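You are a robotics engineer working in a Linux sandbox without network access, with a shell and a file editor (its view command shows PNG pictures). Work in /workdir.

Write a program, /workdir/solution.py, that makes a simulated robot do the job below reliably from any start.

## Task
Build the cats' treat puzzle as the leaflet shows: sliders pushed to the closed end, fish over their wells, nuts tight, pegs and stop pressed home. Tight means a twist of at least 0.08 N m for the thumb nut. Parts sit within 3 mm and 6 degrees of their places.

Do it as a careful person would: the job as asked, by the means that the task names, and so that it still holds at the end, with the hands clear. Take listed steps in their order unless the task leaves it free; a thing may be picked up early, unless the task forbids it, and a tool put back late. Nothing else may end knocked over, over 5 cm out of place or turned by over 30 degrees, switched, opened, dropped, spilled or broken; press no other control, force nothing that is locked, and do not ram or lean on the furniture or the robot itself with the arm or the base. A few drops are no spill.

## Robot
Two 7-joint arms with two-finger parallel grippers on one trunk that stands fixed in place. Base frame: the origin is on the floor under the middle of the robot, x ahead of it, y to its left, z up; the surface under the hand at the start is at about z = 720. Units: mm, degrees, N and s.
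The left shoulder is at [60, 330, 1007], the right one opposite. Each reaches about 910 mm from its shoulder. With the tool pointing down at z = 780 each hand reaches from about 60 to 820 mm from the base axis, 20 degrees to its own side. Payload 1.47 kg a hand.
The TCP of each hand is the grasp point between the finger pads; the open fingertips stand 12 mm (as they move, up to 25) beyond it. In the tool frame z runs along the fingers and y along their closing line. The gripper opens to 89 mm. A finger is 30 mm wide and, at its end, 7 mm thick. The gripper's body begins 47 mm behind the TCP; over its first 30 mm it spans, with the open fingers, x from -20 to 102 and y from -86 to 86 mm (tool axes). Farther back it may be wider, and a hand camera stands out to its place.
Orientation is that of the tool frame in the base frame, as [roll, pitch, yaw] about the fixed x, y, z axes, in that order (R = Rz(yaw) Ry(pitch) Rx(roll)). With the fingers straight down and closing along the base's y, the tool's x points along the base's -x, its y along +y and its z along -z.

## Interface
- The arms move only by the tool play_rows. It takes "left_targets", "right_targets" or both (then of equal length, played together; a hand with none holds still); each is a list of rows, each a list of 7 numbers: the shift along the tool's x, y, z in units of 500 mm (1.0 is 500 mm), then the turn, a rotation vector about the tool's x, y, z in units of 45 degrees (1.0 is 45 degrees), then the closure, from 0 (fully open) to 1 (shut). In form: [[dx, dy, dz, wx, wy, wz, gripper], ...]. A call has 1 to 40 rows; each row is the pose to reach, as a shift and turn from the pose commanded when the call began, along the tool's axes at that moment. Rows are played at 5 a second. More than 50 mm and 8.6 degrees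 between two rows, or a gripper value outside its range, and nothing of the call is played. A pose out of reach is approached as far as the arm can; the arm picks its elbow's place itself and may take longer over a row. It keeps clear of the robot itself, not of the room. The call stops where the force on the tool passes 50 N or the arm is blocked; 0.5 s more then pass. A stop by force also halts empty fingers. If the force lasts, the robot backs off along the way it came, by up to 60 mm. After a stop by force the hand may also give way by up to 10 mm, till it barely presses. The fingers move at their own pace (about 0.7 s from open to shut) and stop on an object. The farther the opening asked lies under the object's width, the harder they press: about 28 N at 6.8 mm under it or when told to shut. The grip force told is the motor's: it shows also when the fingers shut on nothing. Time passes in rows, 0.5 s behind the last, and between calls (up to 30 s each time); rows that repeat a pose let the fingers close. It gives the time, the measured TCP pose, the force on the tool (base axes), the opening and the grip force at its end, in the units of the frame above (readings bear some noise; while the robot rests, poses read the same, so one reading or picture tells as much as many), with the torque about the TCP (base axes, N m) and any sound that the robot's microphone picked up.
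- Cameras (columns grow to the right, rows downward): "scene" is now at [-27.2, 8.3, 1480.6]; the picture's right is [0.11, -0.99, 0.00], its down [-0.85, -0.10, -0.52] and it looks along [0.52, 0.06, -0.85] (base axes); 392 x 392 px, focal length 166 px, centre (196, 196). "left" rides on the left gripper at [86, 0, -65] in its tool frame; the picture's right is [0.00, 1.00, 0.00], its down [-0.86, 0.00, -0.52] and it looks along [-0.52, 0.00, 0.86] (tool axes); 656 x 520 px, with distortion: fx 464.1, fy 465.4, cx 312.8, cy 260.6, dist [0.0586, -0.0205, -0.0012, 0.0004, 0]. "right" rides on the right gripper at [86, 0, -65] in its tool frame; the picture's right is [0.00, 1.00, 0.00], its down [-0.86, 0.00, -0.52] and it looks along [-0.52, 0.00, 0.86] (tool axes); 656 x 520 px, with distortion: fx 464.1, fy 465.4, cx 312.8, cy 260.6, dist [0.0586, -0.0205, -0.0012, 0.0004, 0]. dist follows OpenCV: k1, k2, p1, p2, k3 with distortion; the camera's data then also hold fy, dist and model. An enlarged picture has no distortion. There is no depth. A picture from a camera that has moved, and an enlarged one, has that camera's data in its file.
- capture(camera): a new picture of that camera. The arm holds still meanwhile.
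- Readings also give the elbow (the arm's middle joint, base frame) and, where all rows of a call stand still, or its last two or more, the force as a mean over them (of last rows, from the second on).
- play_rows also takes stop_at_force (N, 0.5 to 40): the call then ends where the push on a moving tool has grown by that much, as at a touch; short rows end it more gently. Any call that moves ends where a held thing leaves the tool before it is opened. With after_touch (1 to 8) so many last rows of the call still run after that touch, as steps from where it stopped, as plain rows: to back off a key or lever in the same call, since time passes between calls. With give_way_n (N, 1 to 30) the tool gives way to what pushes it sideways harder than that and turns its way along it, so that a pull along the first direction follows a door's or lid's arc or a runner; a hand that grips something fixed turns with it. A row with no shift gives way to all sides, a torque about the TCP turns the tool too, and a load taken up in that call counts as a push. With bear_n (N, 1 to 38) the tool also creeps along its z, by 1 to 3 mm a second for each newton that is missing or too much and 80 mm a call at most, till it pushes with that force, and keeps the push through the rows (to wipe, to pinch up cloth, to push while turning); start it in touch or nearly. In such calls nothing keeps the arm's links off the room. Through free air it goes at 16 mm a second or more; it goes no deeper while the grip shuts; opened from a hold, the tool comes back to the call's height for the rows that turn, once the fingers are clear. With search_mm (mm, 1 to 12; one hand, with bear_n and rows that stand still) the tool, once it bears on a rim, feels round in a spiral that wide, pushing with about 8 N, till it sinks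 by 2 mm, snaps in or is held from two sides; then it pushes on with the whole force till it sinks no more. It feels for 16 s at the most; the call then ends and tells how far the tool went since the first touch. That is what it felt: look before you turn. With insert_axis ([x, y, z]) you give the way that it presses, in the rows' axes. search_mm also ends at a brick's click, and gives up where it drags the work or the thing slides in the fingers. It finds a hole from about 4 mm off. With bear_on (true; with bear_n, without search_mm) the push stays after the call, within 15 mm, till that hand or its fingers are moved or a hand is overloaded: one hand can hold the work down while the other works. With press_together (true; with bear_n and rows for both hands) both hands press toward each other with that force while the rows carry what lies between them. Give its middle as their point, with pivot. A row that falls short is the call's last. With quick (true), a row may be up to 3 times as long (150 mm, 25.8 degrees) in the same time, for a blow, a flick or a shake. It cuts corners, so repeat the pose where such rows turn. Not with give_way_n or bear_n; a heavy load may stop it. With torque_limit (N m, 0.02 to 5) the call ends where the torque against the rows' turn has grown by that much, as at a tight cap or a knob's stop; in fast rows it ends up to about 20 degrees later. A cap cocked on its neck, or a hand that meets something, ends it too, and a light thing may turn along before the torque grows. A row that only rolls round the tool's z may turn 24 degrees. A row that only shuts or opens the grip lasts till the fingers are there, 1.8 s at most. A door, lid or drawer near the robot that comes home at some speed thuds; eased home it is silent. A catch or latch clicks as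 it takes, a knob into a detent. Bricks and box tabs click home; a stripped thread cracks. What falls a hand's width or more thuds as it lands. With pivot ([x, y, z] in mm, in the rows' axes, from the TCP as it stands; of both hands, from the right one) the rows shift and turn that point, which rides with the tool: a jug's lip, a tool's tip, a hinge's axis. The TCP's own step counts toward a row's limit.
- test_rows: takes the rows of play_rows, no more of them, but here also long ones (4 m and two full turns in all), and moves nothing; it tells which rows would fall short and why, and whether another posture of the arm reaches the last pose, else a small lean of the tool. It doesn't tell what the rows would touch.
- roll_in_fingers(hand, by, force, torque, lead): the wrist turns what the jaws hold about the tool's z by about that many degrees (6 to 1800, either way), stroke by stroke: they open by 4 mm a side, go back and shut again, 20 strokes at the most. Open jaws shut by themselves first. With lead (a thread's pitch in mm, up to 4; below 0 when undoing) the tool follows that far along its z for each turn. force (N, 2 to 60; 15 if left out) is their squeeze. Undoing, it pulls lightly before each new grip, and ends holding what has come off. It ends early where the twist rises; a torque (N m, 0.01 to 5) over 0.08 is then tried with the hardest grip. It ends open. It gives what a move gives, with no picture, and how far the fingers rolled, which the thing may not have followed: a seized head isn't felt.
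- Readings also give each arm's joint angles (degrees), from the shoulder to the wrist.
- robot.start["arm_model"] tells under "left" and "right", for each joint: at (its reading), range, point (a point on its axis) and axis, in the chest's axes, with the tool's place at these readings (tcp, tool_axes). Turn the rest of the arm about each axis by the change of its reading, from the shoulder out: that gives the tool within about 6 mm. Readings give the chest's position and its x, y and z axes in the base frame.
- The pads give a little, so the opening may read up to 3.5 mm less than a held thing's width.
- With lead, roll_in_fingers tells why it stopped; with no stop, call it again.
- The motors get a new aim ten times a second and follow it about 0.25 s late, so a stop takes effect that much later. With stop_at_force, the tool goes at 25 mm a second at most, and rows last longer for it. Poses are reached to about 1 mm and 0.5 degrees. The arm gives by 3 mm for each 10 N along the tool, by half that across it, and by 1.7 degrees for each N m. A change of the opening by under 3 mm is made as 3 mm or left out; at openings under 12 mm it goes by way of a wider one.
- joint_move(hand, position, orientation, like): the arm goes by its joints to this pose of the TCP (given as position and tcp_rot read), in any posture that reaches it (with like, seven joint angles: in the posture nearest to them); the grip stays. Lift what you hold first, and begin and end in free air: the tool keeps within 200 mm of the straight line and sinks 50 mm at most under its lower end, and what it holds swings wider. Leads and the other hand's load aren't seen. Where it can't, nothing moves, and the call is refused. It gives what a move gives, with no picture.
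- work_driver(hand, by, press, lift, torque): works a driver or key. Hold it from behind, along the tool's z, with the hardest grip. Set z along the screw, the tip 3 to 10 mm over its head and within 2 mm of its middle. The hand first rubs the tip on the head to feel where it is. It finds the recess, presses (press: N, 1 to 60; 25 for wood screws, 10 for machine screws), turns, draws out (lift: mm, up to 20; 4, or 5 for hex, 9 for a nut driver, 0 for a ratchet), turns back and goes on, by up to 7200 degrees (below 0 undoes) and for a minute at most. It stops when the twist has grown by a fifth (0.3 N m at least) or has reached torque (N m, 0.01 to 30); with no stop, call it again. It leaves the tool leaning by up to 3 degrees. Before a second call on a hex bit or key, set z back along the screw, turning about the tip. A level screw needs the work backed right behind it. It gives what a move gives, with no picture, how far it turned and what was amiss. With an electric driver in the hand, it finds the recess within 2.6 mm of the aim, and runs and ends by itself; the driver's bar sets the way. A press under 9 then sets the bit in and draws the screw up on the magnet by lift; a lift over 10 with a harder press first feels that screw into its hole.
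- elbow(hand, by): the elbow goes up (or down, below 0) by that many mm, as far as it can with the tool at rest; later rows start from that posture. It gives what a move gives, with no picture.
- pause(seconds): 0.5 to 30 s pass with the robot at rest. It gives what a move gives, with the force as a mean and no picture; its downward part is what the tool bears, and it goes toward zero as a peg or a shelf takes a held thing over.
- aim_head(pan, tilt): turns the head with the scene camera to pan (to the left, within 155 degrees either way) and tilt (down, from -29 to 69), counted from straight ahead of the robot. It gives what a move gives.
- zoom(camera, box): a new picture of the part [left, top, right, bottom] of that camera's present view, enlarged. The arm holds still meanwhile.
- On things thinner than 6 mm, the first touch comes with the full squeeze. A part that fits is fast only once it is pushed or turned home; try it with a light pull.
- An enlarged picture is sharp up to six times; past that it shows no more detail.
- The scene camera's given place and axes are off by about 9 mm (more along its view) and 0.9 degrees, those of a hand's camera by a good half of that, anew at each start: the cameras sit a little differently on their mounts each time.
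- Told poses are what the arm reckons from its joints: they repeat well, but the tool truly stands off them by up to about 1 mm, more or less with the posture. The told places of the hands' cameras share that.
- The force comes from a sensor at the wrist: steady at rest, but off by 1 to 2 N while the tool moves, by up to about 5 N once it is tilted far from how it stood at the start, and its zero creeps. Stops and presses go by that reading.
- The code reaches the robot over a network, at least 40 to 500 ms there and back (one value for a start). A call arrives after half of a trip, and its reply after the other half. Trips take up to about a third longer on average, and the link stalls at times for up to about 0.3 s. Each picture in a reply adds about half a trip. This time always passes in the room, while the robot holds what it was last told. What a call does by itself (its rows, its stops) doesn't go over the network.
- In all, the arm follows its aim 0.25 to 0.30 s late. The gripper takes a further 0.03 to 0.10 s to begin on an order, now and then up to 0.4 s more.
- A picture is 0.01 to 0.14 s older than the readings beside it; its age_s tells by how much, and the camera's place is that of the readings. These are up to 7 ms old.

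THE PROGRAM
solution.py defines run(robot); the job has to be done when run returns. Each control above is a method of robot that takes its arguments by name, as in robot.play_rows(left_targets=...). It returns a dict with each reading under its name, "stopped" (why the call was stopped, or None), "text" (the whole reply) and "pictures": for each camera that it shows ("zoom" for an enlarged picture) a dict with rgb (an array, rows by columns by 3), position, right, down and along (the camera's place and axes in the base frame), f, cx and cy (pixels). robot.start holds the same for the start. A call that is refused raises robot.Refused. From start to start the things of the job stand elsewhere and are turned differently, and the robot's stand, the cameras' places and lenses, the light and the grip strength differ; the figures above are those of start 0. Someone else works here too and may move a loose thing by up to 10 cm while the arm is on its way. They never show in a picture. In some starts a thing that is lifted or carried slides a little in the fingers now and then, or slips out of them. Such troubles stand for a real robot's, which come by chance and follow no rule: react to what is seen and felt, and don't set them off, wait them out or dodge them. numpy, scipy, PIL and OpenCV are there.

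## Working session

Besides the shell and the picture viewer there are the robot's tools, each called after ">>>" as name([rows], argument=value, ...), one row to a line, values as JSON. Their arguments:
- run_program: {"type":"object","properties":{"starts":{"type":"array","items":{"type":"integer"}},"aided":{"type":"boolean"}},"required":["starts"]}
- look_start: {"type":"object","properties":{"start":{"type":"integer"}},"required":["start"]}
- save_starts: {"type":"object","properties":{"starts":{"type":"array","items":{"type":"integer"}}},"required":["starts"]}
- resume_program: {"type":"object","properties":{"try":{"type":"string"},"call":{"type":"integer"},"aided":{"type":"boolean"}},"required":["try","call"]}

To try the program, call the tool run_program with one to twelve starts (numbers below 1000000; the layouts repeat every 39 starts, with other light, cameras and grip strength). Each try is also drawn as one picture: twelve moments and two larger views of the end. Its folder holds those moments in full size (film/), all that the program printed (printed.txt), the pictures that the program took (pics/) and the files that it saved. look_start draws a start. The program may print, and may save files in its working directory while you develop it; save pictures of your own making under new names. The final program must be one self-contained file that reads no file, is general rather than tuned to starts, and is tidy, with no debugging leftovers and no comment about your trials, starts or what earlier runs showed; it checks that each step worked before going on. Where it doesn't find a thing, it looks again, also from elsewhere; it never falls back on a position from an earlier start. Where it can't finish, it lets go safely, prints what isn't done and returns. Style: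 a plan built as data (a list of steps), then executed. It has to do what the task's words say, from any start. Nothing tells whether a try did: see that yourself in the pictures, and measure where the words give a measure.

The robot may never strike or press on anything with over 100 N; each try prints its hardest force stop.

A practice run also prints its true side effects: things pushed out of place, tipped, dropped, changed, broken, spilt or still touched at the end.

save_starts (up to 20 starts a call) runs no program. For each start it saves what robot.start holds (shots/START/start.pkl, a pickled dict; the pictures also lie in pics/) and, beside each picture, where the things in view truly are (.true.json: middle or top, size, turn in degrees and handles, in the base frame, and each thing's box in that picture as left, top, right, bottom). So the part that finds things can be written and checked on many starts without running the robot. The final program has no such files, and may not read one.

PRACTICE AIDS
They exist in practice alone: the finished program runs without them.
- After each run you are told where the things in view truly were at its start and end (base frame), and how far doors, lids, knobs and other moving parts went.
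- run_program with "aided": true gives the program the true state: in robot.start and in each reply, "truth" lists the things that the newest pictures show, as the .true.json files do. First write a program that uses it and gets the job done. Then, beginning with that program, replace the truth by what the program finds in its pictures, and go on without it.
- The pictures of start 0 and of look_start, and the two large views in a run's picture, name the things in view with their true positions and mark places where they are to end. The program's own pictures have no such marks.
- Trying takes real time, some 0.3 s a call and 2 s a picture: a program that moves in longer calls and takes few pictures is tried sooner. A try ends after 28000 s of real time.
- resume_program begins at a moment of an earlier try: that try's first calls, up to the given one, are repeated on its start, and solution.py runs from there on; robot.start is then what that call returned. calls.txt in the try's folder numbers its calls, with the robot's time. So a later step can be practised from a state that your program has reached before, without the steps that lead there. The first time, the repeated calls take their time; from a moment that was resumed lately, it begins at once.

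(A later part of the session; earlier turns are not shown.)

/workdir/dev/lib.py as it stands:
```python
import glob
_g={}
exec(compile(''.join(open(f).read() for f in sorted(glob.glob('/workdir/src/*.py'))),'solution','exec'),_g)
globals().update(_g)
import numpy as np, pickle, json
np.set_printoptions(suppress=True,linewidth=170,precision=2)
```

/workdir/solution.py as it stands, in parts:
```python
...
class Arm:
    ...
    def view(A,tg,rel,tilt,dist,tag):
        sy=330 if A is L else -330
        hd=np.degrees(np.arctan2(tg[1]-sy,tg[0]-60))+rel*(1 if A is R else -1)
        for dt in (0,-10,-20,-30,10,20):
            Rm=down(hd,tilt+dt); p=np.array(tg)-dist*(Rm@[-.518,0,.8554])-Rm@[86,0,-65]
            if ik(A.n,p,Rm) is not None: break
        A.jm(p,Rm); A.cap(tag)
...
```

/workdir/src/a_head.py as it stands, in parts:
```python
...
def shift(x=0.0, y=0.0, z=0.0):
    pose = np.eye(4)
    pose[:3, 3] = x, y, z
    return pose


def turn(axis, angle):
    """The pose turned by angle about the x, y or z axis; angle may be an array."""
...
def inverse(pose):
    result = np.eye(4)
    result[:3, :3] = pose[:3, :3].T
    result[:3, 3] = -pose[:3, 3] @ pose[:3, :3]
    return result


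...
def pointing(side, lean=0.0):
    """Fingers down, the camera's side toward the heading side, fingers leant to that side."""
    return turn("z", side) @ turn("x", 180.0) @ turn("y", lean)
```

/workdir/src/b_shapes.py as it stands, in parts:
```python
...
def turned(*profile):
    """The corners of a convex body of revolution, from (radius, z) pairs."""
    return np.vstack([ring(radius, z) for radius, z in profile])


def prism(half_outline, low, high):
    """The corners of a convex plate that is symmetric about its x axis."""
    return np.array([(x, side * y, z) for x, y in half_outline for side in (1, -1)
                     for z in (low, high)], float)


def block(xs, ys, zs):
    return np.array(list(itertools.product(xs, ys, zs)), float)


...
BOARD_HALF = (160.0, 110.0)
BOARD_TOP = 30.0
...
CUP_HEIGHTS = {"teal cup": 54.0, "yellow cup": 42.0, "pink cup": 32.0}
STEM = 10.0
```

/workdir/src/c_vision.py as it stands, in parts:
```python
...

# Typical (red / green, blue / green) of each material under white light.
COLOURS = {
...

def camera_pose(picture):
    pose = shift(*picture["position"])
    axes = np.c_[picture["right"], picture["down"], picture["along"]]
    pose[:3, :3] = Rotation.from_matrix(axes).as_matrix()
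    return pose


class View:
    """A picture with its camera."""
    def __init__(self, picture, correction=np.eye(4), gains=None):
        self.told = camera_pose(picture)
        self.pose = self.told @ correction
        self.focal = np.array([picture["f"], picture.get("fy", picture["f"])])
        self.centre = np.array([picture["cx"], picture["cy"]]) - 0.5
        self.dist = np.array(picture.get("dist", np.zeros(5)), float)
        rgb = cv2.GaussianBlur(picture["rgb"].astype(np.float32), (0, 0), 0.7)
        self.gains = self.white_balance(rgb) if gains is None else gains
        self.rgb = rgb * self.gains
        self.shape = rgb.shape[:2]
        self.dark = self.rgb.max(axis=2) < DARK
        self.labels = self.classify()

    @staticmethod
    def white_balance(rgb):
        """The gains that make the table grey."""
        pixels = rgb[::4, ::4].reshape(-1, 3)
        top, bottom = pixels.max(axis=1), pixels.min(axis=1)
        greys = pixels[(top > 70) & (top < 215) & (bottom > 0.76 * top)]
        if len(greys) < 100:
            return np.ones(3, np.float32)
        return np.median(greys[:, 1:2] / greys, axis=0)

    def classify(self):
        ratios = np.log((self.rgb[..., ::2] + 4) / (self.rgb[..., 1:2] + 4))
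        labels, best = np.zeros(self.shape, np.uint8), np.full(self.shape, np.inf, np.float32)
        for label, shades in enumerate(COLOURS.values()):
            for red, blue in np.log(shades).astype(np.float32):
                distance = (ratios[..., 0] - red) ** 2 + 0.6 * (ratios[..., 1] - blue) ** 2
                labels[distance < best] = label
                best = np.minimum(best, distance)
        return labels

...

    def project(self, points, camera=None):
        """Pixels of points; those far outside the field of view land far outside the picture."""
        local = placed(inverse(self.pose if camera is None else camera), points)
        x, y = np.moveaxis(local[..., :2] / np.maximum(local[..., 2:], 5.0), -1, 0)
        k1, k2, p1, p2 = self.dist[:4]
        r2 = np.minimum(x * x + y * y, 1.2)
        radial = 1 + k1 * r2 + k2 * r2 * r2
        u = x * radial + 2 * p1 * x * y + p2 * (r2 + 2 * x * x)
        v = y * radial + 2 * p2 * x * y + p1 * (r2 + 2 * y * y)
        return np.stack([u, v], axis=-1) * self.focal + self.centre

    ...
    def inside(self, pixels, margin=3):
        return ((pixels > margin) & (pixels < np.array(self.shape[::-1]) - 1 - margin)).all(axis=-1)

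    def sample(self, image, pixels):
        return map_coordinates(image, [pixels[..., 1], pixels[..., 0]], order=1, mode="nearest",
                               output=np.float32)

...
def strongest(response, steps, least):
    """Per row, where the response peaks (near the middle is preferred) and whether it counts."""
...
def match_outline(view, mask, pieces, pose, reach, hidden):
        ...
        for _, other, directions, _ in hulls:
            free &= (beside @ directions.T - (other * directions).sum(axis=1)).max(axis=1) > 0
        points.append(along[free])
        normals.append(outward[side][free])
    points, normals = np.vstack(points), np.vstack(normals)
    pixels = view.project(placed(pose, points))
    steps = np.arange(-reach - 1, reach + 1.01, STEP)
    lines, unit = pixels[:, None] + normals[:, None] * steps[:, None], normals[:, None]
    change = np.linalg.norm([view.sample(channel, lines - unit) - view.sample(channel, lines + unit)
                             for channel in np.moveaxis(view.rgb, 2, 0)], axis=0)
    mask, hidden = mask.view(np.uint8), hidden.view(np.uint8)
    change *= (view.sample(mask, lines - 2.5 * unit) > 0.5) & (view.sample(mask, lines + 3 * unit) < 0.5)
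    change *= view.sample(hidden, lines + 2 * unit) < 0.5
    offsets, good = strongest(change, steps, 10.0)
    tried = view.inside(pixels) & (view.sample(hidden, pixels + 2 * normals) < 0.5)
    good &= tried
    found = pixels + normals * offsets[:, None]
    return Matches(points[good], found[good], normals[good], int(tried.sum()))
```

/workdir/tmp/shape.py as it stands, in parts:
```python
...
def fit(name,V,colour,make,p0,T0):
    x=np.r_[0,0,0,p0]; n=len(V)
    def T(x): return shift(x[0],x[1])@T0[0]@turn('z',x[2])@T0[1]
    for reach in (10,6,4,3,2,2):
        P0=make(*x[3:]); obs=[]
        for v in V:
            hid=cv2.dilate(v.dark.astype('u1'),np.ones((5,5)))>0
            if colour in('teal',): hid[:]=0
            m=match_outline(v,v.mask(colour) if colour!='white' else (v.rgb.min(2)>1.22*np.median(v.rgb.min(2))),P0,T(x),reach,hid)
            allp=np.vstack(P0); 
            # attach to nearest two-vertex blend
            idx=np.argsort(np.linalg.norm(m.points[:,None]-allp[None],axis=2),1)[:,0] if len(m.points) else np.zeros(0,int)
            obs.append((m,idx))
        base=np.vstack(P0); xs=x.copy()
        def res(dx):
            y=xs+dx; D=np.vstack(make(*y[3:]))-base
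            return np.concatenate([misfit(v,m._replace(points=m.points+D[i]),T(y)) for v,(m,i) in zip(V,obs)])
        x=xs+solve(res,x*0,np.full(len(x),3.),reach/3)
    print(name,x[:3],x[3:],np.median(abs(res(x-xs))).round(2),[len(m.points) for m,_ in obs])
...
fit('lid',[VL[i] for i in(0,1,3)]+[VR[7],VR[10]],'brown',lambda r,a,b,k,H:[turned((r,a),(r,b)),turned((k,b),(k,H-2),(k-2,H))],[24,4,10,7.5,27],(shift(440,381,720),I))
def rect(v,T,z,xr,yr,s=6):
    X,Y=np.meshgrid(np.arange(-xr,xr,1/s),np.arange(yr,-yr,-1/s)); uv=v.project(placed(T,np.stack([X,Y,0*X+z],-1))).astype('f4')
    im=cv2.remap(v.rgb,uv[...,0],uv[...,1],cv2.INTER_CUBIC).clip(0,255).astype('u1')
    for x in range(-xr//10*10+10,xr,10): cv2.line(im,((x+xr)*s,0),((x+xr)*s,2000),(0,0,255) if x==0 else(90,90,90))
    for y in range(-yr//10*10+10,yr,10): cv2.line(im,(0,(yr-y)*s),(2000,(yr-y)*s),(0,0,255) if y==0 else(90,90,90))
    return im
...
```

View /workdir/tmp/a.png

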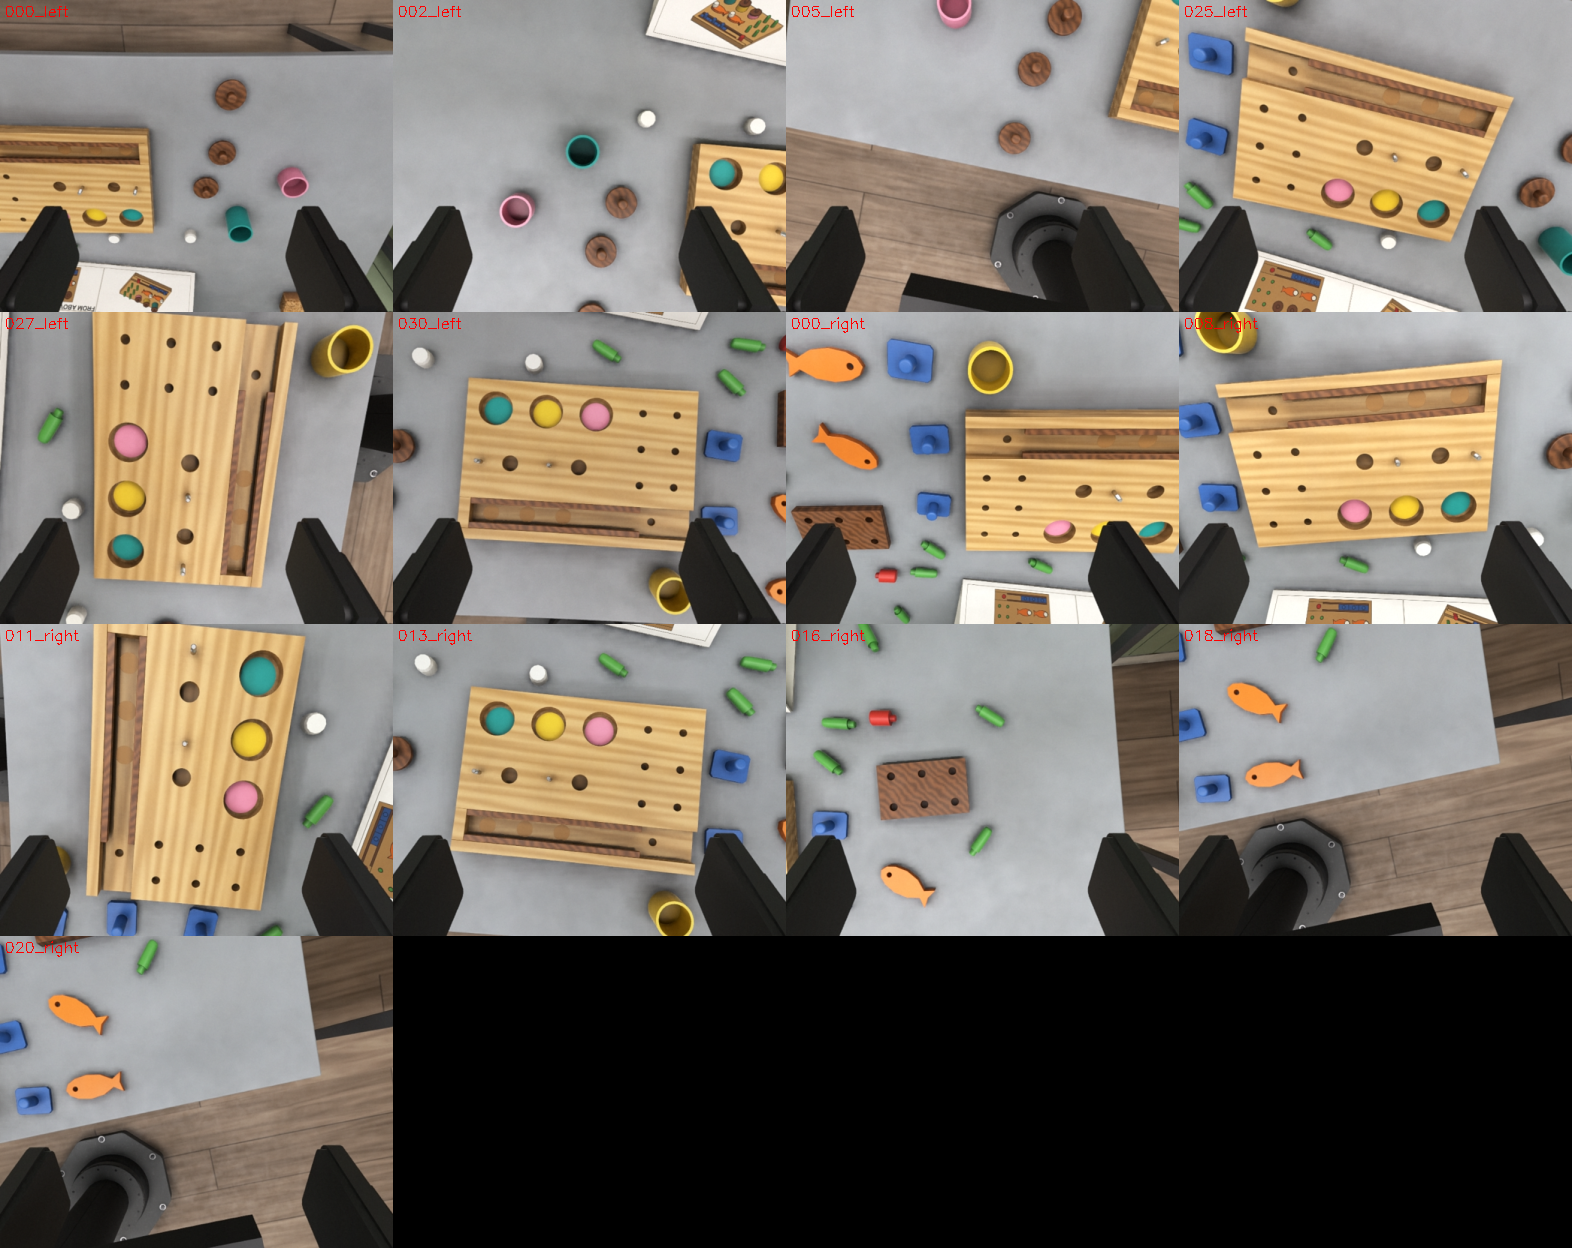

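```bash
cd /workdir && export OPENBLAS_NUM_THREADS=1 && time python tmp/shape.py; python - <<'E'
import json,glob
for s in range(39):
    T={}
    for f in glob.glob(f'/workdir/shots/{s}/pics/*.true.json'):
        for t in json.load(open(f))['things']:
            T[(t['name'],tuple(t['centre']))]=t
    names={}
    for (n,c),t in T.items(): names.setdefault(n,[]).append(t)
    if s<3: print({k:len(v) for k,v in names.items()})
    print(s,[(n,t['centre'],t['yaw'],t['size']) for n,v in names.items() if 'leaf' in n for t in v],names['puzzle board'][0]['centre'][:2],len(T))
E
```

```text
[ 0.27  0.07 -0.43 -0.74  0.51 -1.85  0.52 -0.11 -0.14] 0.22286267490091716 82 82 0.23719456690486942
[-0.21 -0.06 -0.46 -2.45 -6.8   6.71  0.09 -0.19  0.33] 0.1889000536777928 67 67 0.10337630619041034
slider [ 1.16 -1.   -0.12] [24.06 18.5   2.67  8.65  7.6  33.89] 0.55 [144, 141, 57, 74, 78]
peg [-0.11  0.21 -0.06] [ 7.68  5.26  8.14 46.48  4.71  2.56] 1.09 [70, 95, 144, 155, 60]
stop [-1.06 -0.58 -0.69] [10.71 10.73  6.17 35.88 10.33] 0.31 [122, 33, 0, 0]
rack [ 1.8  -0.45 -0.1 ] [64.85 39.42 15.69] 0.18 [189, 4, 88, 45, 2]
pink [-0.03 -0.59  0.2 ] [22.65 33.74 22.55] 0.89 [132, 142, 172, 106]
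lid [-0.44  0.01 -0.69] [23.92  5.99 10.21  8.47 26.54] 0.37 [49, 118, 0, 59, 28]
[[-39.9, 1.1], [-35.4, -6.8], [-28.7, -10.6], [-19.5, -13.4], [-3.7, -15.0], [3.3, -13.6], [7.9, -13.5], [14.1, -12.0], [22.4, -7.2], [27.6, -5.1], [30.0, -5.3], [41.1, -12.4], [41.4, -10.4], [38.5, 0.3], [41.8, 14.2], [36.5, 11.6], [30.2, 7.4], [26.8, 7.6], [12.9, 15.7], [-3.7, 18.3], [-12.1, 18.1], [-25.2, 15.6], [-35.4, 10.0], [-39.9, 2.3]]
{'puzzle board': 1, 'blue slider': 3, 'teal cup': 1, 'cup lid': 3, 'yellow cup': 1, 'pink cup': 1, 'orange fish': 2, 'green peg': 4}
0 [] [488.0, 85.0] 16
{'puzzle board': 1, 'blue slider': 3, 'teal cup': 1, 'cup lid': 3, 'yellow cup': 1, 'pink cup': 1, 'orange fish': 2, 'green peg': 4}
1 [] [555.0, 101.0] 16
{'puzzle board': 1, 'blue slider': 3, 'teal cup': 1, 'cup lid': 3, 'yellow cup': 1, 'pink cup': 1, 'orange fish': 2, 'green peg': 4}
2 [] [602.0, 138.0] 16
3 [] [539.0, 40.0] 16
4 [] [572.0, 69.0] 16
5 [] [520.0, -50.0] 16
6 [] [455.0, -12.0] 16
7 [] [549.0, -9.0] 16
8 [] [602.0, 48.0] 16
9 [] [528.0, 91.0] 16
10 [] [570.0, 100.0] 16
11 [] [534.0, 90.0] 16
12 [] [520.0, 0.0] 16
13 [] [481.0, 113.0] 16
14 [] [464.0, 101.0] 16
15 [] [441.0, 190.0] 16
16 [] [447.0, 27.0] 16
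17 [] [418.0, 170.0] 16
18 [] [554.0, 52.0] 16
19 [] [479.0, -2.0] 16
20 [] [530.0, 166.0] 16
21 [] [567.0, -40.0] 16
22 [] [489.0, 61.0] 16
23 [] [506.0, 40.0] 16
24 [] [620.0, 0.0] 16
25 [] [512.0, 61.0] 16
26 [] [461.0, 126.0] 16
27 [] [562.0, 35.0] 16
28 [] [570.0, 50.0] 16
29 [] [421.0, 41.0] 16
30 [] [564.0, 30.0] 16
31 [] [533.0, 83.0] 16
32 [] [540.0, 98.0] 16
33 [] [481.0, 49.0] 16
34 [] [501.0, -74.0] 16
35 [] [620.0, -50.0] 16
36 [] [567.0, 63.0] 16
37 [] [533.0, -100.0] 16
38 [] [536.0, 32.0] 16
real	0m22.393s
user	0m15.177s
sys	0m4.100s
```

```bash
cd /workdir && export OPENBLAS_NUM_THREADS=1 && cat > tmp/lab.py <<'E'
import sys; sys.path.insert(0,'dev')
from lib import *
PAL=np.array([(128,128,128),(220,180,100),(100,60,30),(0,0,255),(0,200,0),(0,200,200),(255,0,0),(255,130,0),(255,255,0),(255,120,220),(255,255,255)],'u1')
def lab(v):
    im=PAL[v.labels]; im[v.dark]=0; return im
if __name__=='__main__':
    d=pickle.load(open('runs/005_start0/log.pkl','rb'))
    pics=[d['R'][13]['pic'],d['R'][15]['pic'],d['L'][0]['pic'],d['L'][2]['pic']]
    for s in (1,17): 
        e=pickle.load(open(f'runs/007_start{s}/log.pkl','rb')); pics+=[e['L'][0]['pic'],e['R'][3]['pic']]
    ims=[]
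    for p in pics:
        v=View(p); ims.append(cv2.resize(np.hstack([v.rgb.clip(0,255).astype('u1'),lab(v)]),None,fx=.6,fy=.6,interpolation=cv2.INTER_AREA))
    cv2.imwrite('tmp/a.png',np.vstack([np.hstack(ims[i:i+2]) for i in range(0,8,2)])[...,::-1])
E
python tmp/lab.py
```

```text
(no output)
```

View /workdir/tmp/a.png

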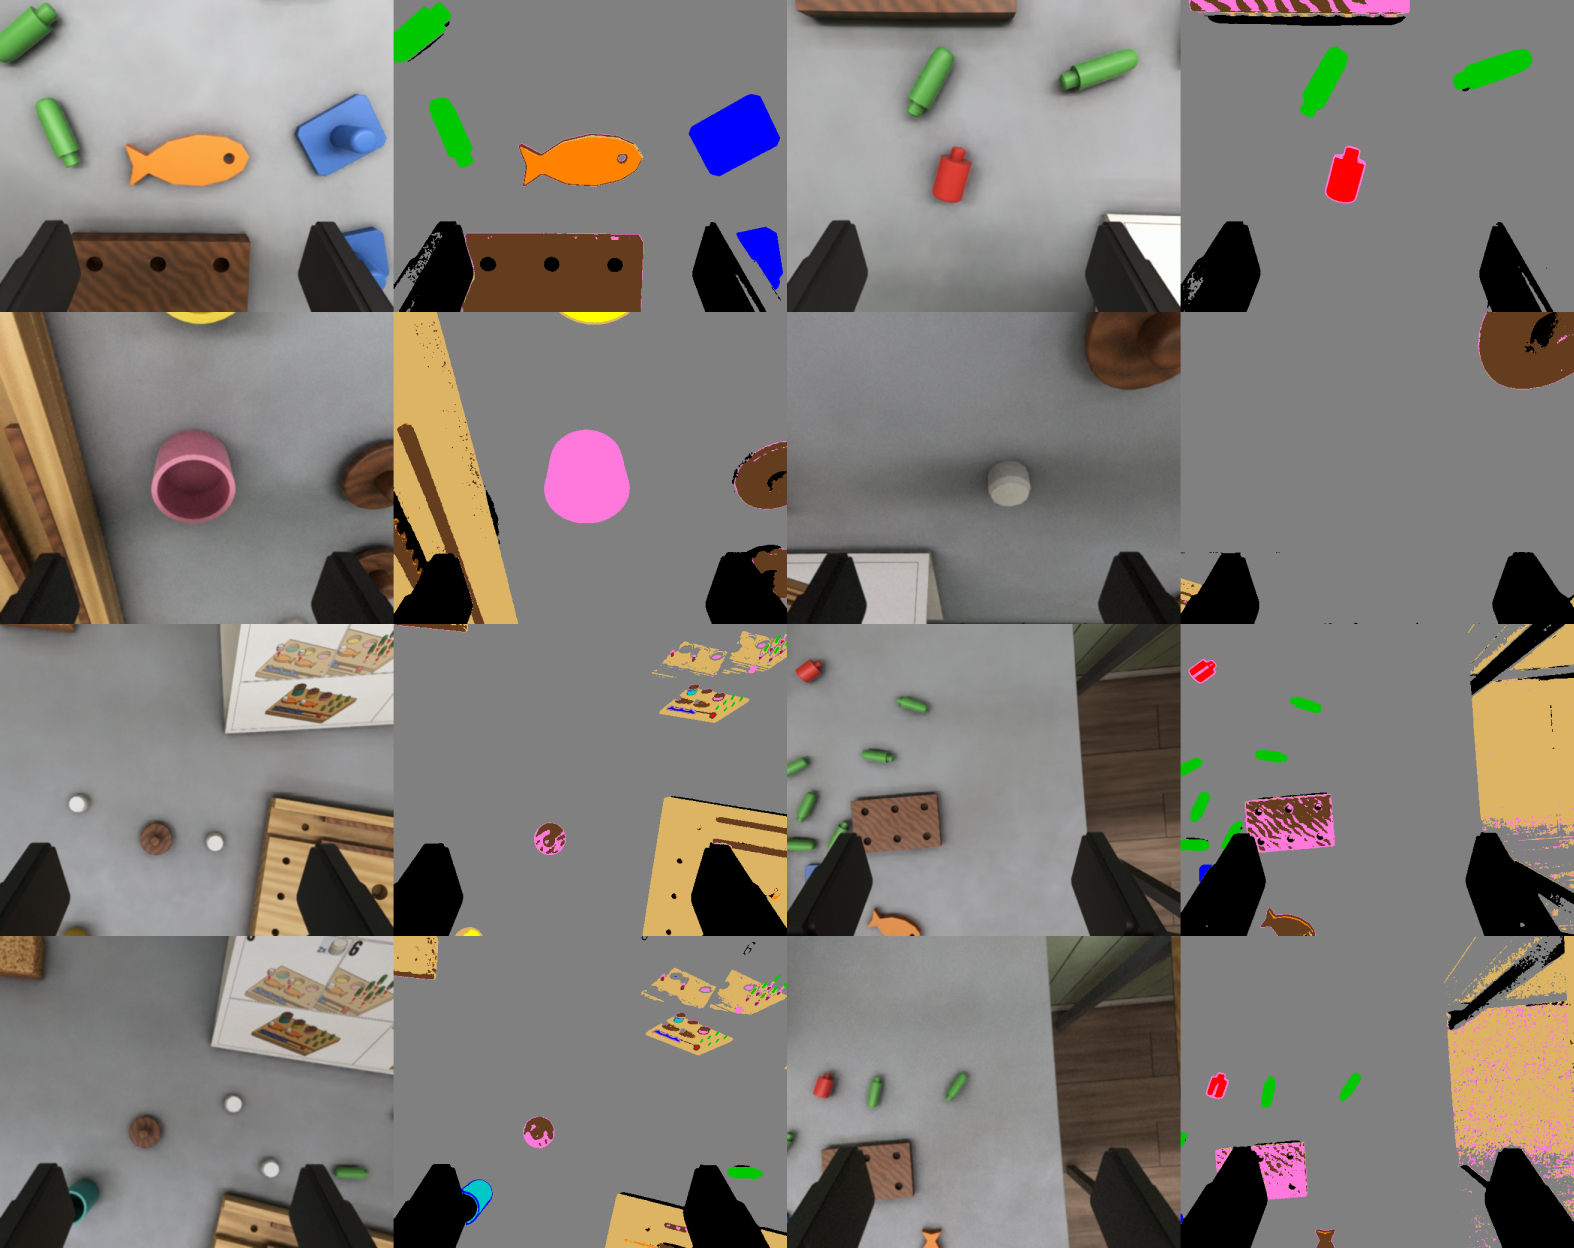

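```bash
cd /workdir && export OPENBLAS_NUM_THREADS=1 && cat > tmp/hue.py <<'E'
import sys; sys.path.insert(0,'dev')
from lib import *
S={}
for s in range(39):
    st=pickle.load(open(f'shots/{s}/start.pkl','rb'))
    for c in ('left','right'):
        v=View(st['pictures'][c]); hsv=cv2.cvtColor(v.rgb/255,cv2.COLOR_RGB2HSV)
        g=(hsv[...,1]<.08)&(hsv[...,2]>.25); tv=np.median(hsv[...,2][g])
        S.setdefault('table',[]).append((0,0,0,*np.percentile(hsv[...,1][(hsv[...,1]<.2)&(hsv[...,2]>.3)],[5,50,80]),tv,tv,tv))
        f=v.rgb.max(2)[490:,30:110]; S.setdefault('finger',[]).append((0,0,0,0,0,0,*np.percentile(f,[5,50,95])/255))
        for t in json.load(open(f'shots/{s}/pics/000_{c}.true.json'))['things']:
            if 'box' not in t: continue
            l,u,r,b=t['box']
            if l<2 or u<2 or r>650 or b>400: continue
            h=hsv[u:b,l:r]; m=(h[...,1]>.15)&(h[...,2]>.1); m=cv2.erode(m.astype('u1'),np.ones((5,5)))>0
            if m.sum()<100: continue
            H=h[...,0][m]; H=np.where(H>300,H-360,H)
            S.setdefault(t['name'],[]).append((*np.percentile(H,[5,50,95]),*np.percentile(h[...,1][m],[5,50,95]),*np.percentile(h[...,2][m]/tv,[5,50,95])))
for k,v in S.items():
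    v=np.array(v); print(k,len(v)); 
    for p in (0,10,50,90,100): print('   ',p,np.percentile(v,p,axis=0))
E
python tmp/hue.py
```

```text
table 78
    0 [0.   0.   0.   0.   0.01 0.01 0.48 0.48 0.48]
    10 [0.   0.   0.   0.   0.01 0.02 0.53 0.53 0.53]
    50 [0.   0.   0.   0.   0.01 0.02 0.6  0.6  0.6 ]
    90 [0.   0.   0.   0.   0.01 0.03 0.65 0.65 0.65]
    100 [0.   0.   0.   0.01 0.02 0.08 0.78 0.78 0.78]
finger 78
    0 [0.   0.   0.   0.   0.   0.   0.05 0.09 0.12]
    10 [0.   0.   0.   0.   0.   0.   0.07 0.11 0.13]
    50 [0.   0.   0.   0.   0.   0.   0.1  0.14 0.17]
    90 [0.   0.   0.   0.   0.   0.   0.14 0.17 0.82]
    100 [0.   0.   0.   0.   0.   0.   0.18 0.21 1.  ]
cup lid 86
    0 [18.93 20.74 21.95  0.4   0.48  0.55  0.37  0.61  0.73]
    10 [19.99 21.47 22.61  0.43  0.5   0.57  0.41  0.64  0.77]
    50 [20.82 22.15 23.3   0.47  0.55  0.61  0.46  0.69  0.85]
    90 [21.51 22.73 23.94  0.49  0.58  0.66  0.57  0.8   0.97]
    100 [21.87 23.11 24.93  0.51  0.61  0.7   0.62  0.87  1.08]
pink cup 26
    0 [-22.93 -15.06 -12.41   0.26   0.43   0.44   0.49   0.76   1.29]
    10 [-20.31 -14.03 -12.36   0.3    0.43   0.53   0.56   0.79   1.39]
    50 [-16.66 -13.44 -11.46   0.33   0.45   0.56   0.64   0.89   1.46]
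    90 [-15.62 -12.59 -10.56   0.36   0.48   0.59   0.7    0.94   1.65]
    100 [-14.98 -11.    -8.21   0.36   0.5    0.6    0.74   1.05   1.75]
blue slider 78
    0 [216.13 217.35 218.98   0.34   0.54   0.61   0.58   0.89   1.05]
    10 [217.   218.02 219.08   0.45   0.58   0.63   0.64   0.96   1.09]
    50 [217.47 218.48 219.62   0.55   0.62   0.68   0.75   1.07   1.19]
    90 [218.01 218.98 220.24   0.58   0.64   0.71   0.89   1.14   1.27]
    100 [218.46 219.65 220.91   0.59   0.65   0.73   0.95   1.21   1.31]
orange fish 20
    0 [20.98 25.35 25.69  0.64  0.73  0.76  0.67  1.27  1.27]
    10 [21.27 25.76 26.33  0.65  0.75  0.78  0.76  1.43  1.45]
    50 [21.44 26.77 27.24  0.68  0.79  0.8   0.86  1.51  1.54]
    90 [24.03 28.7  29.32  0.7   0.81  0.83  1.06  1.61  1.63]
    100 [24.11 31.96 33.21  0.71  0.81  0.84  1.12  1.69  1.72]
green peg 96
    0 [ 50.55 106.42 107.86   0.25   0.47   0.53   0.35   0.72   0.98]
    10 [103.99 107.13 108.63   0.32   0.5    0.54   0.5    0.9    1.03]
    50 [106.71 108.13 109.71   0.43   0.53   0.56   0.63   0.99   1.11]
    90 [107.83 108.92 110.79   0.48   0.55   0.59   0.72   1.06   1.2 ]
    100 [108.77 109.63 113.26   0.5    0.56   0.62   0.85   1.15   1.32]
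teal cup 19
    0 [170.08 173.03 174.34   0.38   0.61   0.87   0.18   0.39   0.86]
    10 [171.23 173.9  175.64   0.43   0.61   0.89   0.2    0.44   0.88]
    50 [172.93 174.85 176.16   0.48   0.66   0.92   0.22   0.54   0.91]
    90 [173.6  175.37 176.98   0.53   0.69   0.93   0.25   0.64   1.03]
    100 [173.81 175.67 177.54   0.56   0.69   0.95   0.28   0.67   1.06]
yellow cup 21
    0 [37.7  40.69 46.24  0.5   0.7   0.88  0.44  0.8   1.42]
    10 [38.22 41.25 46.57  0.52  0.71  0.89  0.54  0.81  1.43]
    50 [39.33 42.08 48.72  0.6   0.77  0.93  0.61  0.85  1.49]
    90 [39.68 43.47 51.27  0.63  0.79  0.96  0.66  0.97  1.6 ]
    100 [40.48 43.7  55.52  0.64  0.83  0.97  0.71  1.07  1.69]
puzzle board 2
    0 [23.33 34.49 36.34  0.46  0.51  0.62  0.62  1.24  1.41]
    10 [23.41 34.51 36.37  0.46  0.51  0.63  0.62  1.25  1.41]
    50 [23.74 34.58 36.5   0.46  0.52  0.64  0.65  1.26  1.42]
    90 [24.07 34.66 36.64  0.47  0.52  0.65  0.68  1.28  1.42]
    100 [24.16 34.68 36.67  0.47  0.53  0.65  0.69  1.29  1.42]
```

```bash
cd /workdir && export OPENBLAS_NUM_THREADS=1 && cat > tmp/nut.py <<'E'
import sys; sys.path.insert(0,'dev')
from lib import *
d=pickle.load(open('runs/005_start0/log.pkl','rb'))
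L=[(d['L'][2]['pic'],360,285,70),(d['L'][3]['pic'],313,260,100)]
for s,x,y in ((1,358,365),(17,389,280),(8,423,197)):
    L.append((pickle.load(open(f'runs/007_start{s}/log.pkl','rb'))['L'][0]['pic'],x,y,35))
cols=[]
for p,x,y,r in L:
    v=View(p); c=v.rgb[y-r:y+r,x-r:x+r]; cb=cv2.GaussianBlur(c,(0,0),1)
    w=(cb[...,:2].mean(2)-cb[...,2])/cb.max(2)
    z=lambda a:cv2.resize(a.clip(0,255).astype('u1'),(300,300),interpolation=cv2.INTER_CUBIC)
    cols.append(np.vstack([z(c),z(np.dstack([w*1500+50]*3))])); print(w[r,r],c[r,r],c[3,3],w[:10].std())
cv2.imwrite('tmp/a.png',np.hstack(cols)[...,::-1])
E
python tmp/nut.py
```

```text
0.07201304 [135.77 129.29 122.45] [121.12 120.45 120.24] 0.006307263
-0.0021193253 [119.97 120.13 120.93] [132.53 133.23 134.1 ] 0.0046889503
0.016684331 [221.5  221.25 217.62] [144.22 145.74 145.82] 0.00436057
0.01838225 [209.6  207.71 204.73] [128.41 128.98 128.56] 0.002868729
0.045907557 [255.27 250.7  241.46] [156.01 156.71 154.89] 0.0029429907
```

View /workdir/tmp/a.png

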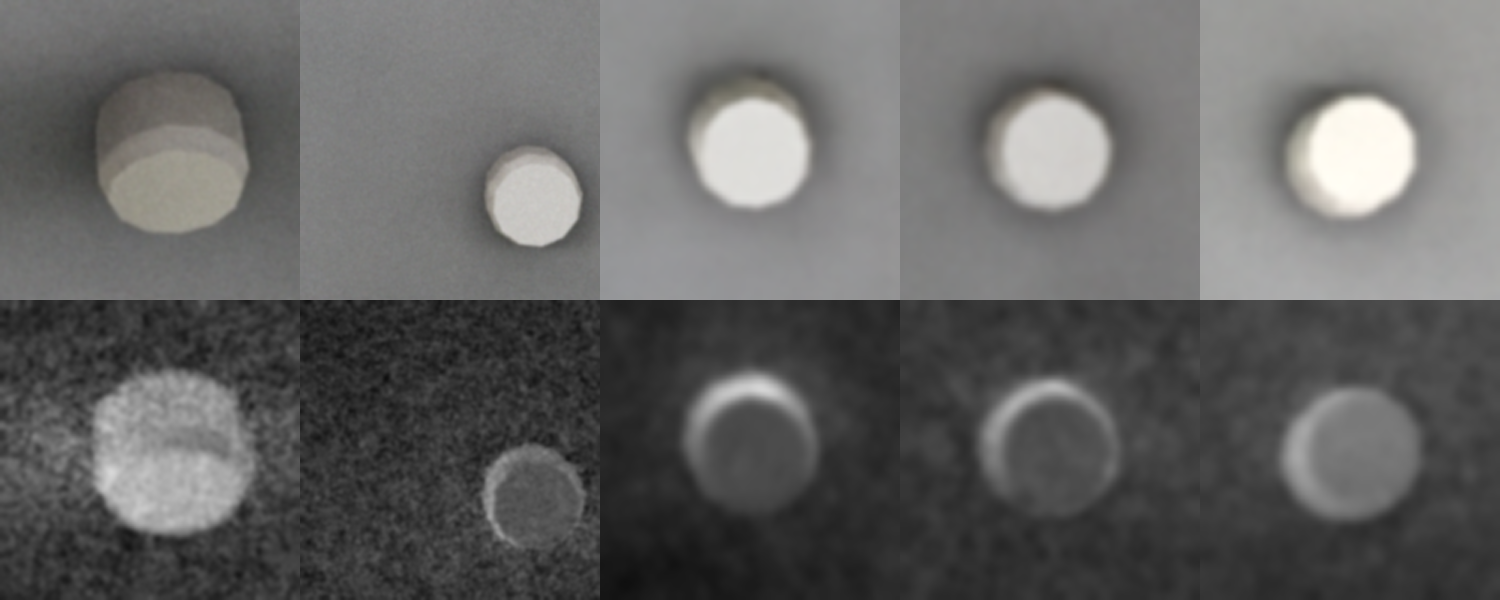

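```bash
cd /workdir && export OPENBLAS_NUM_THREADS=1 && python - <<'E'
import re
s=open('src/b_shapes.py').read()
s=s[:s.index('STEM = 10.0')]+'''RACK_TOP = 15.0
RACK_HOLES = [(x, y) for x in (-45.0, 0.0, 45.0) for y in (-22.5, 22.5)]
STEM, FISH_THICK, LID_PLUG = 10.0, 10.0, 5.0
# The leaflet's frame: origin under the middle of its lower edge, x toward its back.
LEAFLET_HALF, LEAFLET_DEPTH, LEAFLET_HEIGHT = 210.0, 193.0, 265.0
LEAFLET = np.vstack([block((0, LEAFLET_DEPTH), (-LEAFLET_HALF, LEAFLET_HALF), (0,)),
                     block((0.7 * LEAFLET_DEPTH, LEAFLET_DEPTH), (-LEAFLET_HALF, LEAFLET_HALF),
                           (LEAFLET_HEIGHT,))])
BOARD = block((-BOARD_HALF[0], BOARD_HALF[0]), (-BOARD_HALF[1], BOARD_HALF[1]), (0, BOARD_TOP))

PAD_HALF = 15.5
ROUND, HALF_TURN, ONE_WAY = range(0, 360, 15), (0, 180), (0,)

# pose: the tool in the part's frame; spins: turns about the part's z that give a like grasp;
# final: whether the part can be set in with it, or only be moved on the table.
Grasp = namedtuple("Grasp", "pose width spins cost final")
# pieces: convex bodies; rest: how it lies on the table; symmetry: turns about its z that
# leave it the same; yaws: the turns on the table that look different.
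Kind = namedtuple("Kind", "name colour count pieces rest symmetry yaws grasps")


def fingertip(opening):
    """How far the fingertips stand beyond the TCP."""
    return np.interp(opening, (0, 16, 24, 36, 60, 75, 89), (24.6, 25.3, 25.1, 24.1, 20.8, 17.2, 12.1))


def pinch(width, lowest, lean=0.0, past=None):
    """The tool gripping across the z axis, its pads down to lowest and that far past the axis."""
    past = PAD_HALF + abs(lean) / 4 if past is None else past
    sine, cosine = np.sin(np.radians(abs(lean))), np.cos(np.radians(lean))
    tip = shift(np.sign(lean) * (past - PAD_HALF * cosine), 0, lowest + PAD_HALF * sine)
    return tip @ pointing(0, lean) @ shift(z=-fingertip(width))


def upright_grasps(width, lowest, spins=ROUND, x=0.0, steepest=35):
    return [Grasp(shift(x) @ pinch(width, lowest, lean), width, spins, abs(lean) / 10,
                  abs(lean) <= steepest) for lean in (0, 20, -20, 35)]


def pin(name, colour, count, radius, length, crown, lowest, leans):
    """A peg or the stop: a body on a stem, which lies on the table."""
    pieces = [turned((radius, STEM), *[(radius - dr, length - dz) for dr, dz in crown]),
              turned((4.2, 0), (5, 1), (5, STEM))]
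    rest = shift(z=radius) @ turn("y", 90) @ shift(z=-length / 2)
    width = 2 * radius
    grasps = [Grasp(pinch(width, length - 14 if length > 40 else length - 10), width, ROUND, 0, True)]
    grasps += [Grasp(pinch(width, lowest, lean, radius - 1.5), width, HALF_TURN, cost, lowest > STEM)
               for lean, cost in leans]
    for side, lean in itertools.product(range(0, 360, 90), (0, 25, 45)):
        across = side % 180 == 0
        span, middle = (width, STEM / 3) if across else (length, 0)
        pose = inverse(rest) @ shift(middle) @ turn("z", side) @ pinch(span, 1.5, lean)
        grasps.append(Grasp(pose, span, ONE_WAY, lean / 25 + (0 if across else 3), False))
    return Kind(name, colour, count, pieces, rest, ROUND, ROUND, grasps)


def standing(name, colour, count, pieces, grasps, symmetry=ROUND):
    yaws = {ROUND: ONE_WAY, HALF_TURN: range(0, 180, 15), ONE_WAY: ROUND}[symmetry]
    return Kind(name, colour, count, pieces, np.eye(4), symmetry, yaws, grasps)


KINDS = {kind.name: kind for kind in [
    standing("slider", "blue", 3,
             [prism([(25, 16.5), (21.5, 20), (-21.5, 20), (-25, 16.5)], 0, 8),
              turned((7.5, 8), (7.5, 30), (5.5, 32))], upright_grasps(15, 17), HALF_TURN),
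    pin("stop", "red", 1, 11, 36, [(0, 1.5), (1.5, 0)], 5, [(60, 0), (55, 1), (-30, 2), (-35, 2)]),
    standing("fish", "orange", 2,
             [prism([(-14, 0), (-9, 9), (2, 15), (20, 18), (40, 15), (56, 6.2)], 0, FISH_THICK),
              prism([(56, 6.2), (67.5, 13)], 0, FISH_THICK)],
             upright_grasps(36, 2, HALF_TURN, 20), ONE_WAY),
    standing("nut", "white", 2, [turned((12.3, 0), (12.3, 14), (10.5, 16))],
             upright_grasps(24, 4, steepest=0)),
    pin("peg", "green", 6, 8, 47, [(0, 4), (1, 1.2), (3, 0)], 11,
        [(60, 0), (55, 1), (65, 1), (-30, 2), (-35, 2)]),
    *[standing(name, name.split()[0], 1, [turned((23, 0), (23, height))],
               upright_grasps(46, max(17, height - 22))) for name, height in CUP_HEIGHTS.items()],
    standing("lid", "brown", 3,
             [turned((19, 0), (19, LID_PLUG)), turned((24, LID_PLUG), (24, 10)),
              turned((8.3, 10), (8.3, 25), (6.3, 27))], upright_grasps(16, 12.5)),
    standing("rack", "brown", 1, [block((-65, 65), (-40, 40), (0, RACK_TOP))], [], HALF_TURN),
]}


'''
open('src/b_shapes.py','w').write(s)

s=open('src/c_vision.py').read()
a=s.index('# Typical (red'); b=s.index('def camera_pose')
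s=s[:a]+'''# Each colour is one or more ranges of hue (degrees), saturation and value (0 to 1).
COLOURS = {
    "wood": [((27, 46), (0.3, 0.7), (0.25, 2))],
    "brown": [((10, 28), (0.2, 0.72), (0.08, 0.7))],
    "orange": [((15, 36), (0.69, 2), (0.3, 2)), ((18, 31), (0.42, 2), (0.7, 2))],
    "yellow": [((36, 62), (0.64, 2), (0.1, 2)), ((42, 62), (0.35, 2), (0.1, 2))],
    "green": [((85, 135), (0.2, 2), (0.08, 2))],
    "teal": [((160, 192), (0.2, 2), (0.05, 2))],
    "blue": [((205, 232), (0.22, 2), (0.08, 2))],
    "pink": [((-35, -6), (0.17, 0.75), (0.1, 2))],
    "red": [((-6, 12), (0.35, 2), (0.1, 2))],
}


'''+s[b:]
a=s.index('        self.dark = self.rgb.max'); b=s.index('    @staticmethod')
s=s[:a]+'''        hue, self.saturation, self.value = cv2.split(cv2.cvtColor(self.rgb / 255, cv2.COLOR_RGB2HSV))
        self.hue = np.where(hue > 300, hue - 360, hue)
        self.dark = (self.value < 0.24) & (self.saturation * self.value < 0.05)
        self.masks = {}

'''+s[b:]
a=s.index('    def classify'); b=s.index('    def project')
s=s[:a]+'''    def bright(self):
        """Pixels that are whiter than their surroundings."""
        blue = self.rgb[..., 2]
        around = cv2.medianBlur(np.clip(blue[::8, ::8], 70, 255).astype(np.uint8), 35)
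        return (blue > 1.2 * cv2.resize(around, self.shape[::-1])) & (self.saturation < 0.2)

    def warm(self):
        """Pixels with the tint that white plastic has in the shade."""
        red, green, blue = cv2.split(cv2.GaussianBlur(self.rgb, (0, 0), 1.0))
        warm = ((red + green) / 2 > 1.045 * blue) & (self.saturation < 0.22) & (self.value > 0.27)
        return cv2.morphologyEx((warm | self.bright()).view(np.uint8), cv2.MORPH_OPEN,
                                np.ones((5, 5))).view(bool)

    def mask(self, colour):
        if colour not in self.masks:
            channels = self.hue, self.saturation, self.value
            self.masks[colour] = self.warm() if colour == "white" else np.any(
                [np.all([(low < channel) & (channel < high) for channel, (low, high) in zip(channels, box)],
                        axis=0) for box in COLOURS[colour]], axis=0) & ~self.dark
        return self.masks[colour]

'''+s[b:]
s=s.replace('''    change = np.linalg.norm([view.sample(channel, lines - unit) - view.sample(channel, lines + unit)
                             for channel in np.moveaxis(view.rgb, 2, 0)], axis=0)
''','''    change = np.array([view.sample(channel, lines - unit) - view.sample(channel, lines + unit)
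                       for channel in np.moveaxis(view.rgb, 2, 0)])
    change = np.linalg.norm(change - 0.75 * change.mean(axis=0), axis=0)
''').replace('''    offsets, good = strongest(change, steps, 10.0)
    tried = view.inside(pixels) &''','''    offsets, good = strongest(change, steps, 2.5)
    tried = view.inside(pixels) &''')
open('src/c_vision.py','w').write(s)
E
cat > tmp/lab.py <<'E'
import sys; sys.path.insert(0,'dev')
from lib import *
PAL=dict(wood=(220,180,100),brown=(100,60,30),blue=(0,0,255),green=(0,200,0),teal=(0,200,200),red=(255,0,0),orange=(255,130,0),yellow=(255,255,0),pink=(255,120,220),white=(255,255,255))
def lab(v):
    im=np.full(v.shape+(3,),128,'u1')
    for k,c in PAL.items(): im[v.mask(k)]=c
    im[v.dark]=0; return im
if __name__=='__main__':
    d=pickle.load(open('runs/005_start0/log.pkl','rb'))
    pics=[d['R'][13]['pic'],d['R'][3]['pic'],d['L'][0]['pic'],d['L'][2]['pic']]
    for s in (1,17): 
        e=pickle.load(open(f'runs/007_start{s}/log.pkl','rb')); pics+=[e['L'][0]['pic'],e['R'][3]['pic']]
    ims=[]
    for p in pics:
        v=View(p); ims.append(cv2.resize(np.hstack([v.rgb.clip(0,255).astype('u1'),lab(v)]),None,fx=.6,fy=.6,interpolation=cv2.INTER_AREA))
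    cv2.imwrite('tmp/a.png',np.vstack([np.hstack(ims[i:i+2]) for i in range(0,8,2)])[...,::-1])
E
python tmp/lab.py; sed -i "s/v.mask(colour) if colour!='white' else (v.rgb.min(2)>1.22\*np.median(v.rgb.min(2)))/v.mask(colour)/; s/^def rect/fit('nut',[VL[2],VL[3]],'white',lambda r,c,h,rt:[turned((r,0),(r,h-c),(rt,h))],[12.3,2,16,10.5],(shift(*VL[2].on_level(np.array([360,300.]),736)[0][:2],720),I))\ndef rect/" tmp/shape.py; cp tmp/a.png tmp/b.png; python tmp/shape.py
```

```text
[ 0.3   0.1  -0.43 -0.74  0.55 -1.86  0.55 -0.11 -0.13] 0.22905843529004064 82 82 0.24931671363862346
[-0.21 -0.06 -0.46 -2.44 -6.8   6.71  0.09 -0.19  0.33] 0.19032844995094175 67 67 0.1025824542815405
slider [ 1.42 -0.67 -0.08] [24.35 19.04  3.28  7.71  7.47 33.75] 0.62 [144, 122, 57, 53, 79]
peg [ 0.05 -0.34 -0.21] [ 7.81  5.13  9.01 46.89  4.76  2.96] 1.19 [66, 93, 137, 152, 56]
stop [-1.22 -0.53 -0.68] [10.84 10.82  6.25 35.42  9.71] 0.23 [131, 25, 0, 0]
rack [ 1.72 -0.45 -0.1 ] [64.84 39.4  15.68] 0.16 [200, 31, 87, 43, 7]
pink [-0.19 -0.54 -2.55] [22.8  34.01 22.43] 0.87 [133, 143, 157, 107]
lid [-0.19  0.   -0.28] [23.9   8.42  9.98  8.2  26.58] 0.28 [25, 88, 0, 48, 14]
nut [1.62 4.07 1.26] [12.37  5.19 17.08 10.71] 0.48 [106, 100]
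[[-40.8, 0.3], [-37.0, -6.6], [-35.5, -8.4], [-23.2, -14.7], [-10.8, -17.0], [-4.3, -17.1], [-0.1, -15.8], [6.9, -15.5], [8.1, -14.8], [12.7, -14.3], [27.5, -5.6], [29.6, -5.7], [41.4, -13.7], [42.2, -13.4], [42.4, -11.7], [38.9, 0.3], [40.1, 6.5], [42.7, 14.5], [42.3, 15.0], [40.6, 14.7], [30.2, 7.3], [27.3, 7.6], [11.8, 16.6], [-9.1, 19.1], [-24.8, 16.4], [-32.9, 12.3], [-36.7, 9.7], [-40.7, 2.4]]
```

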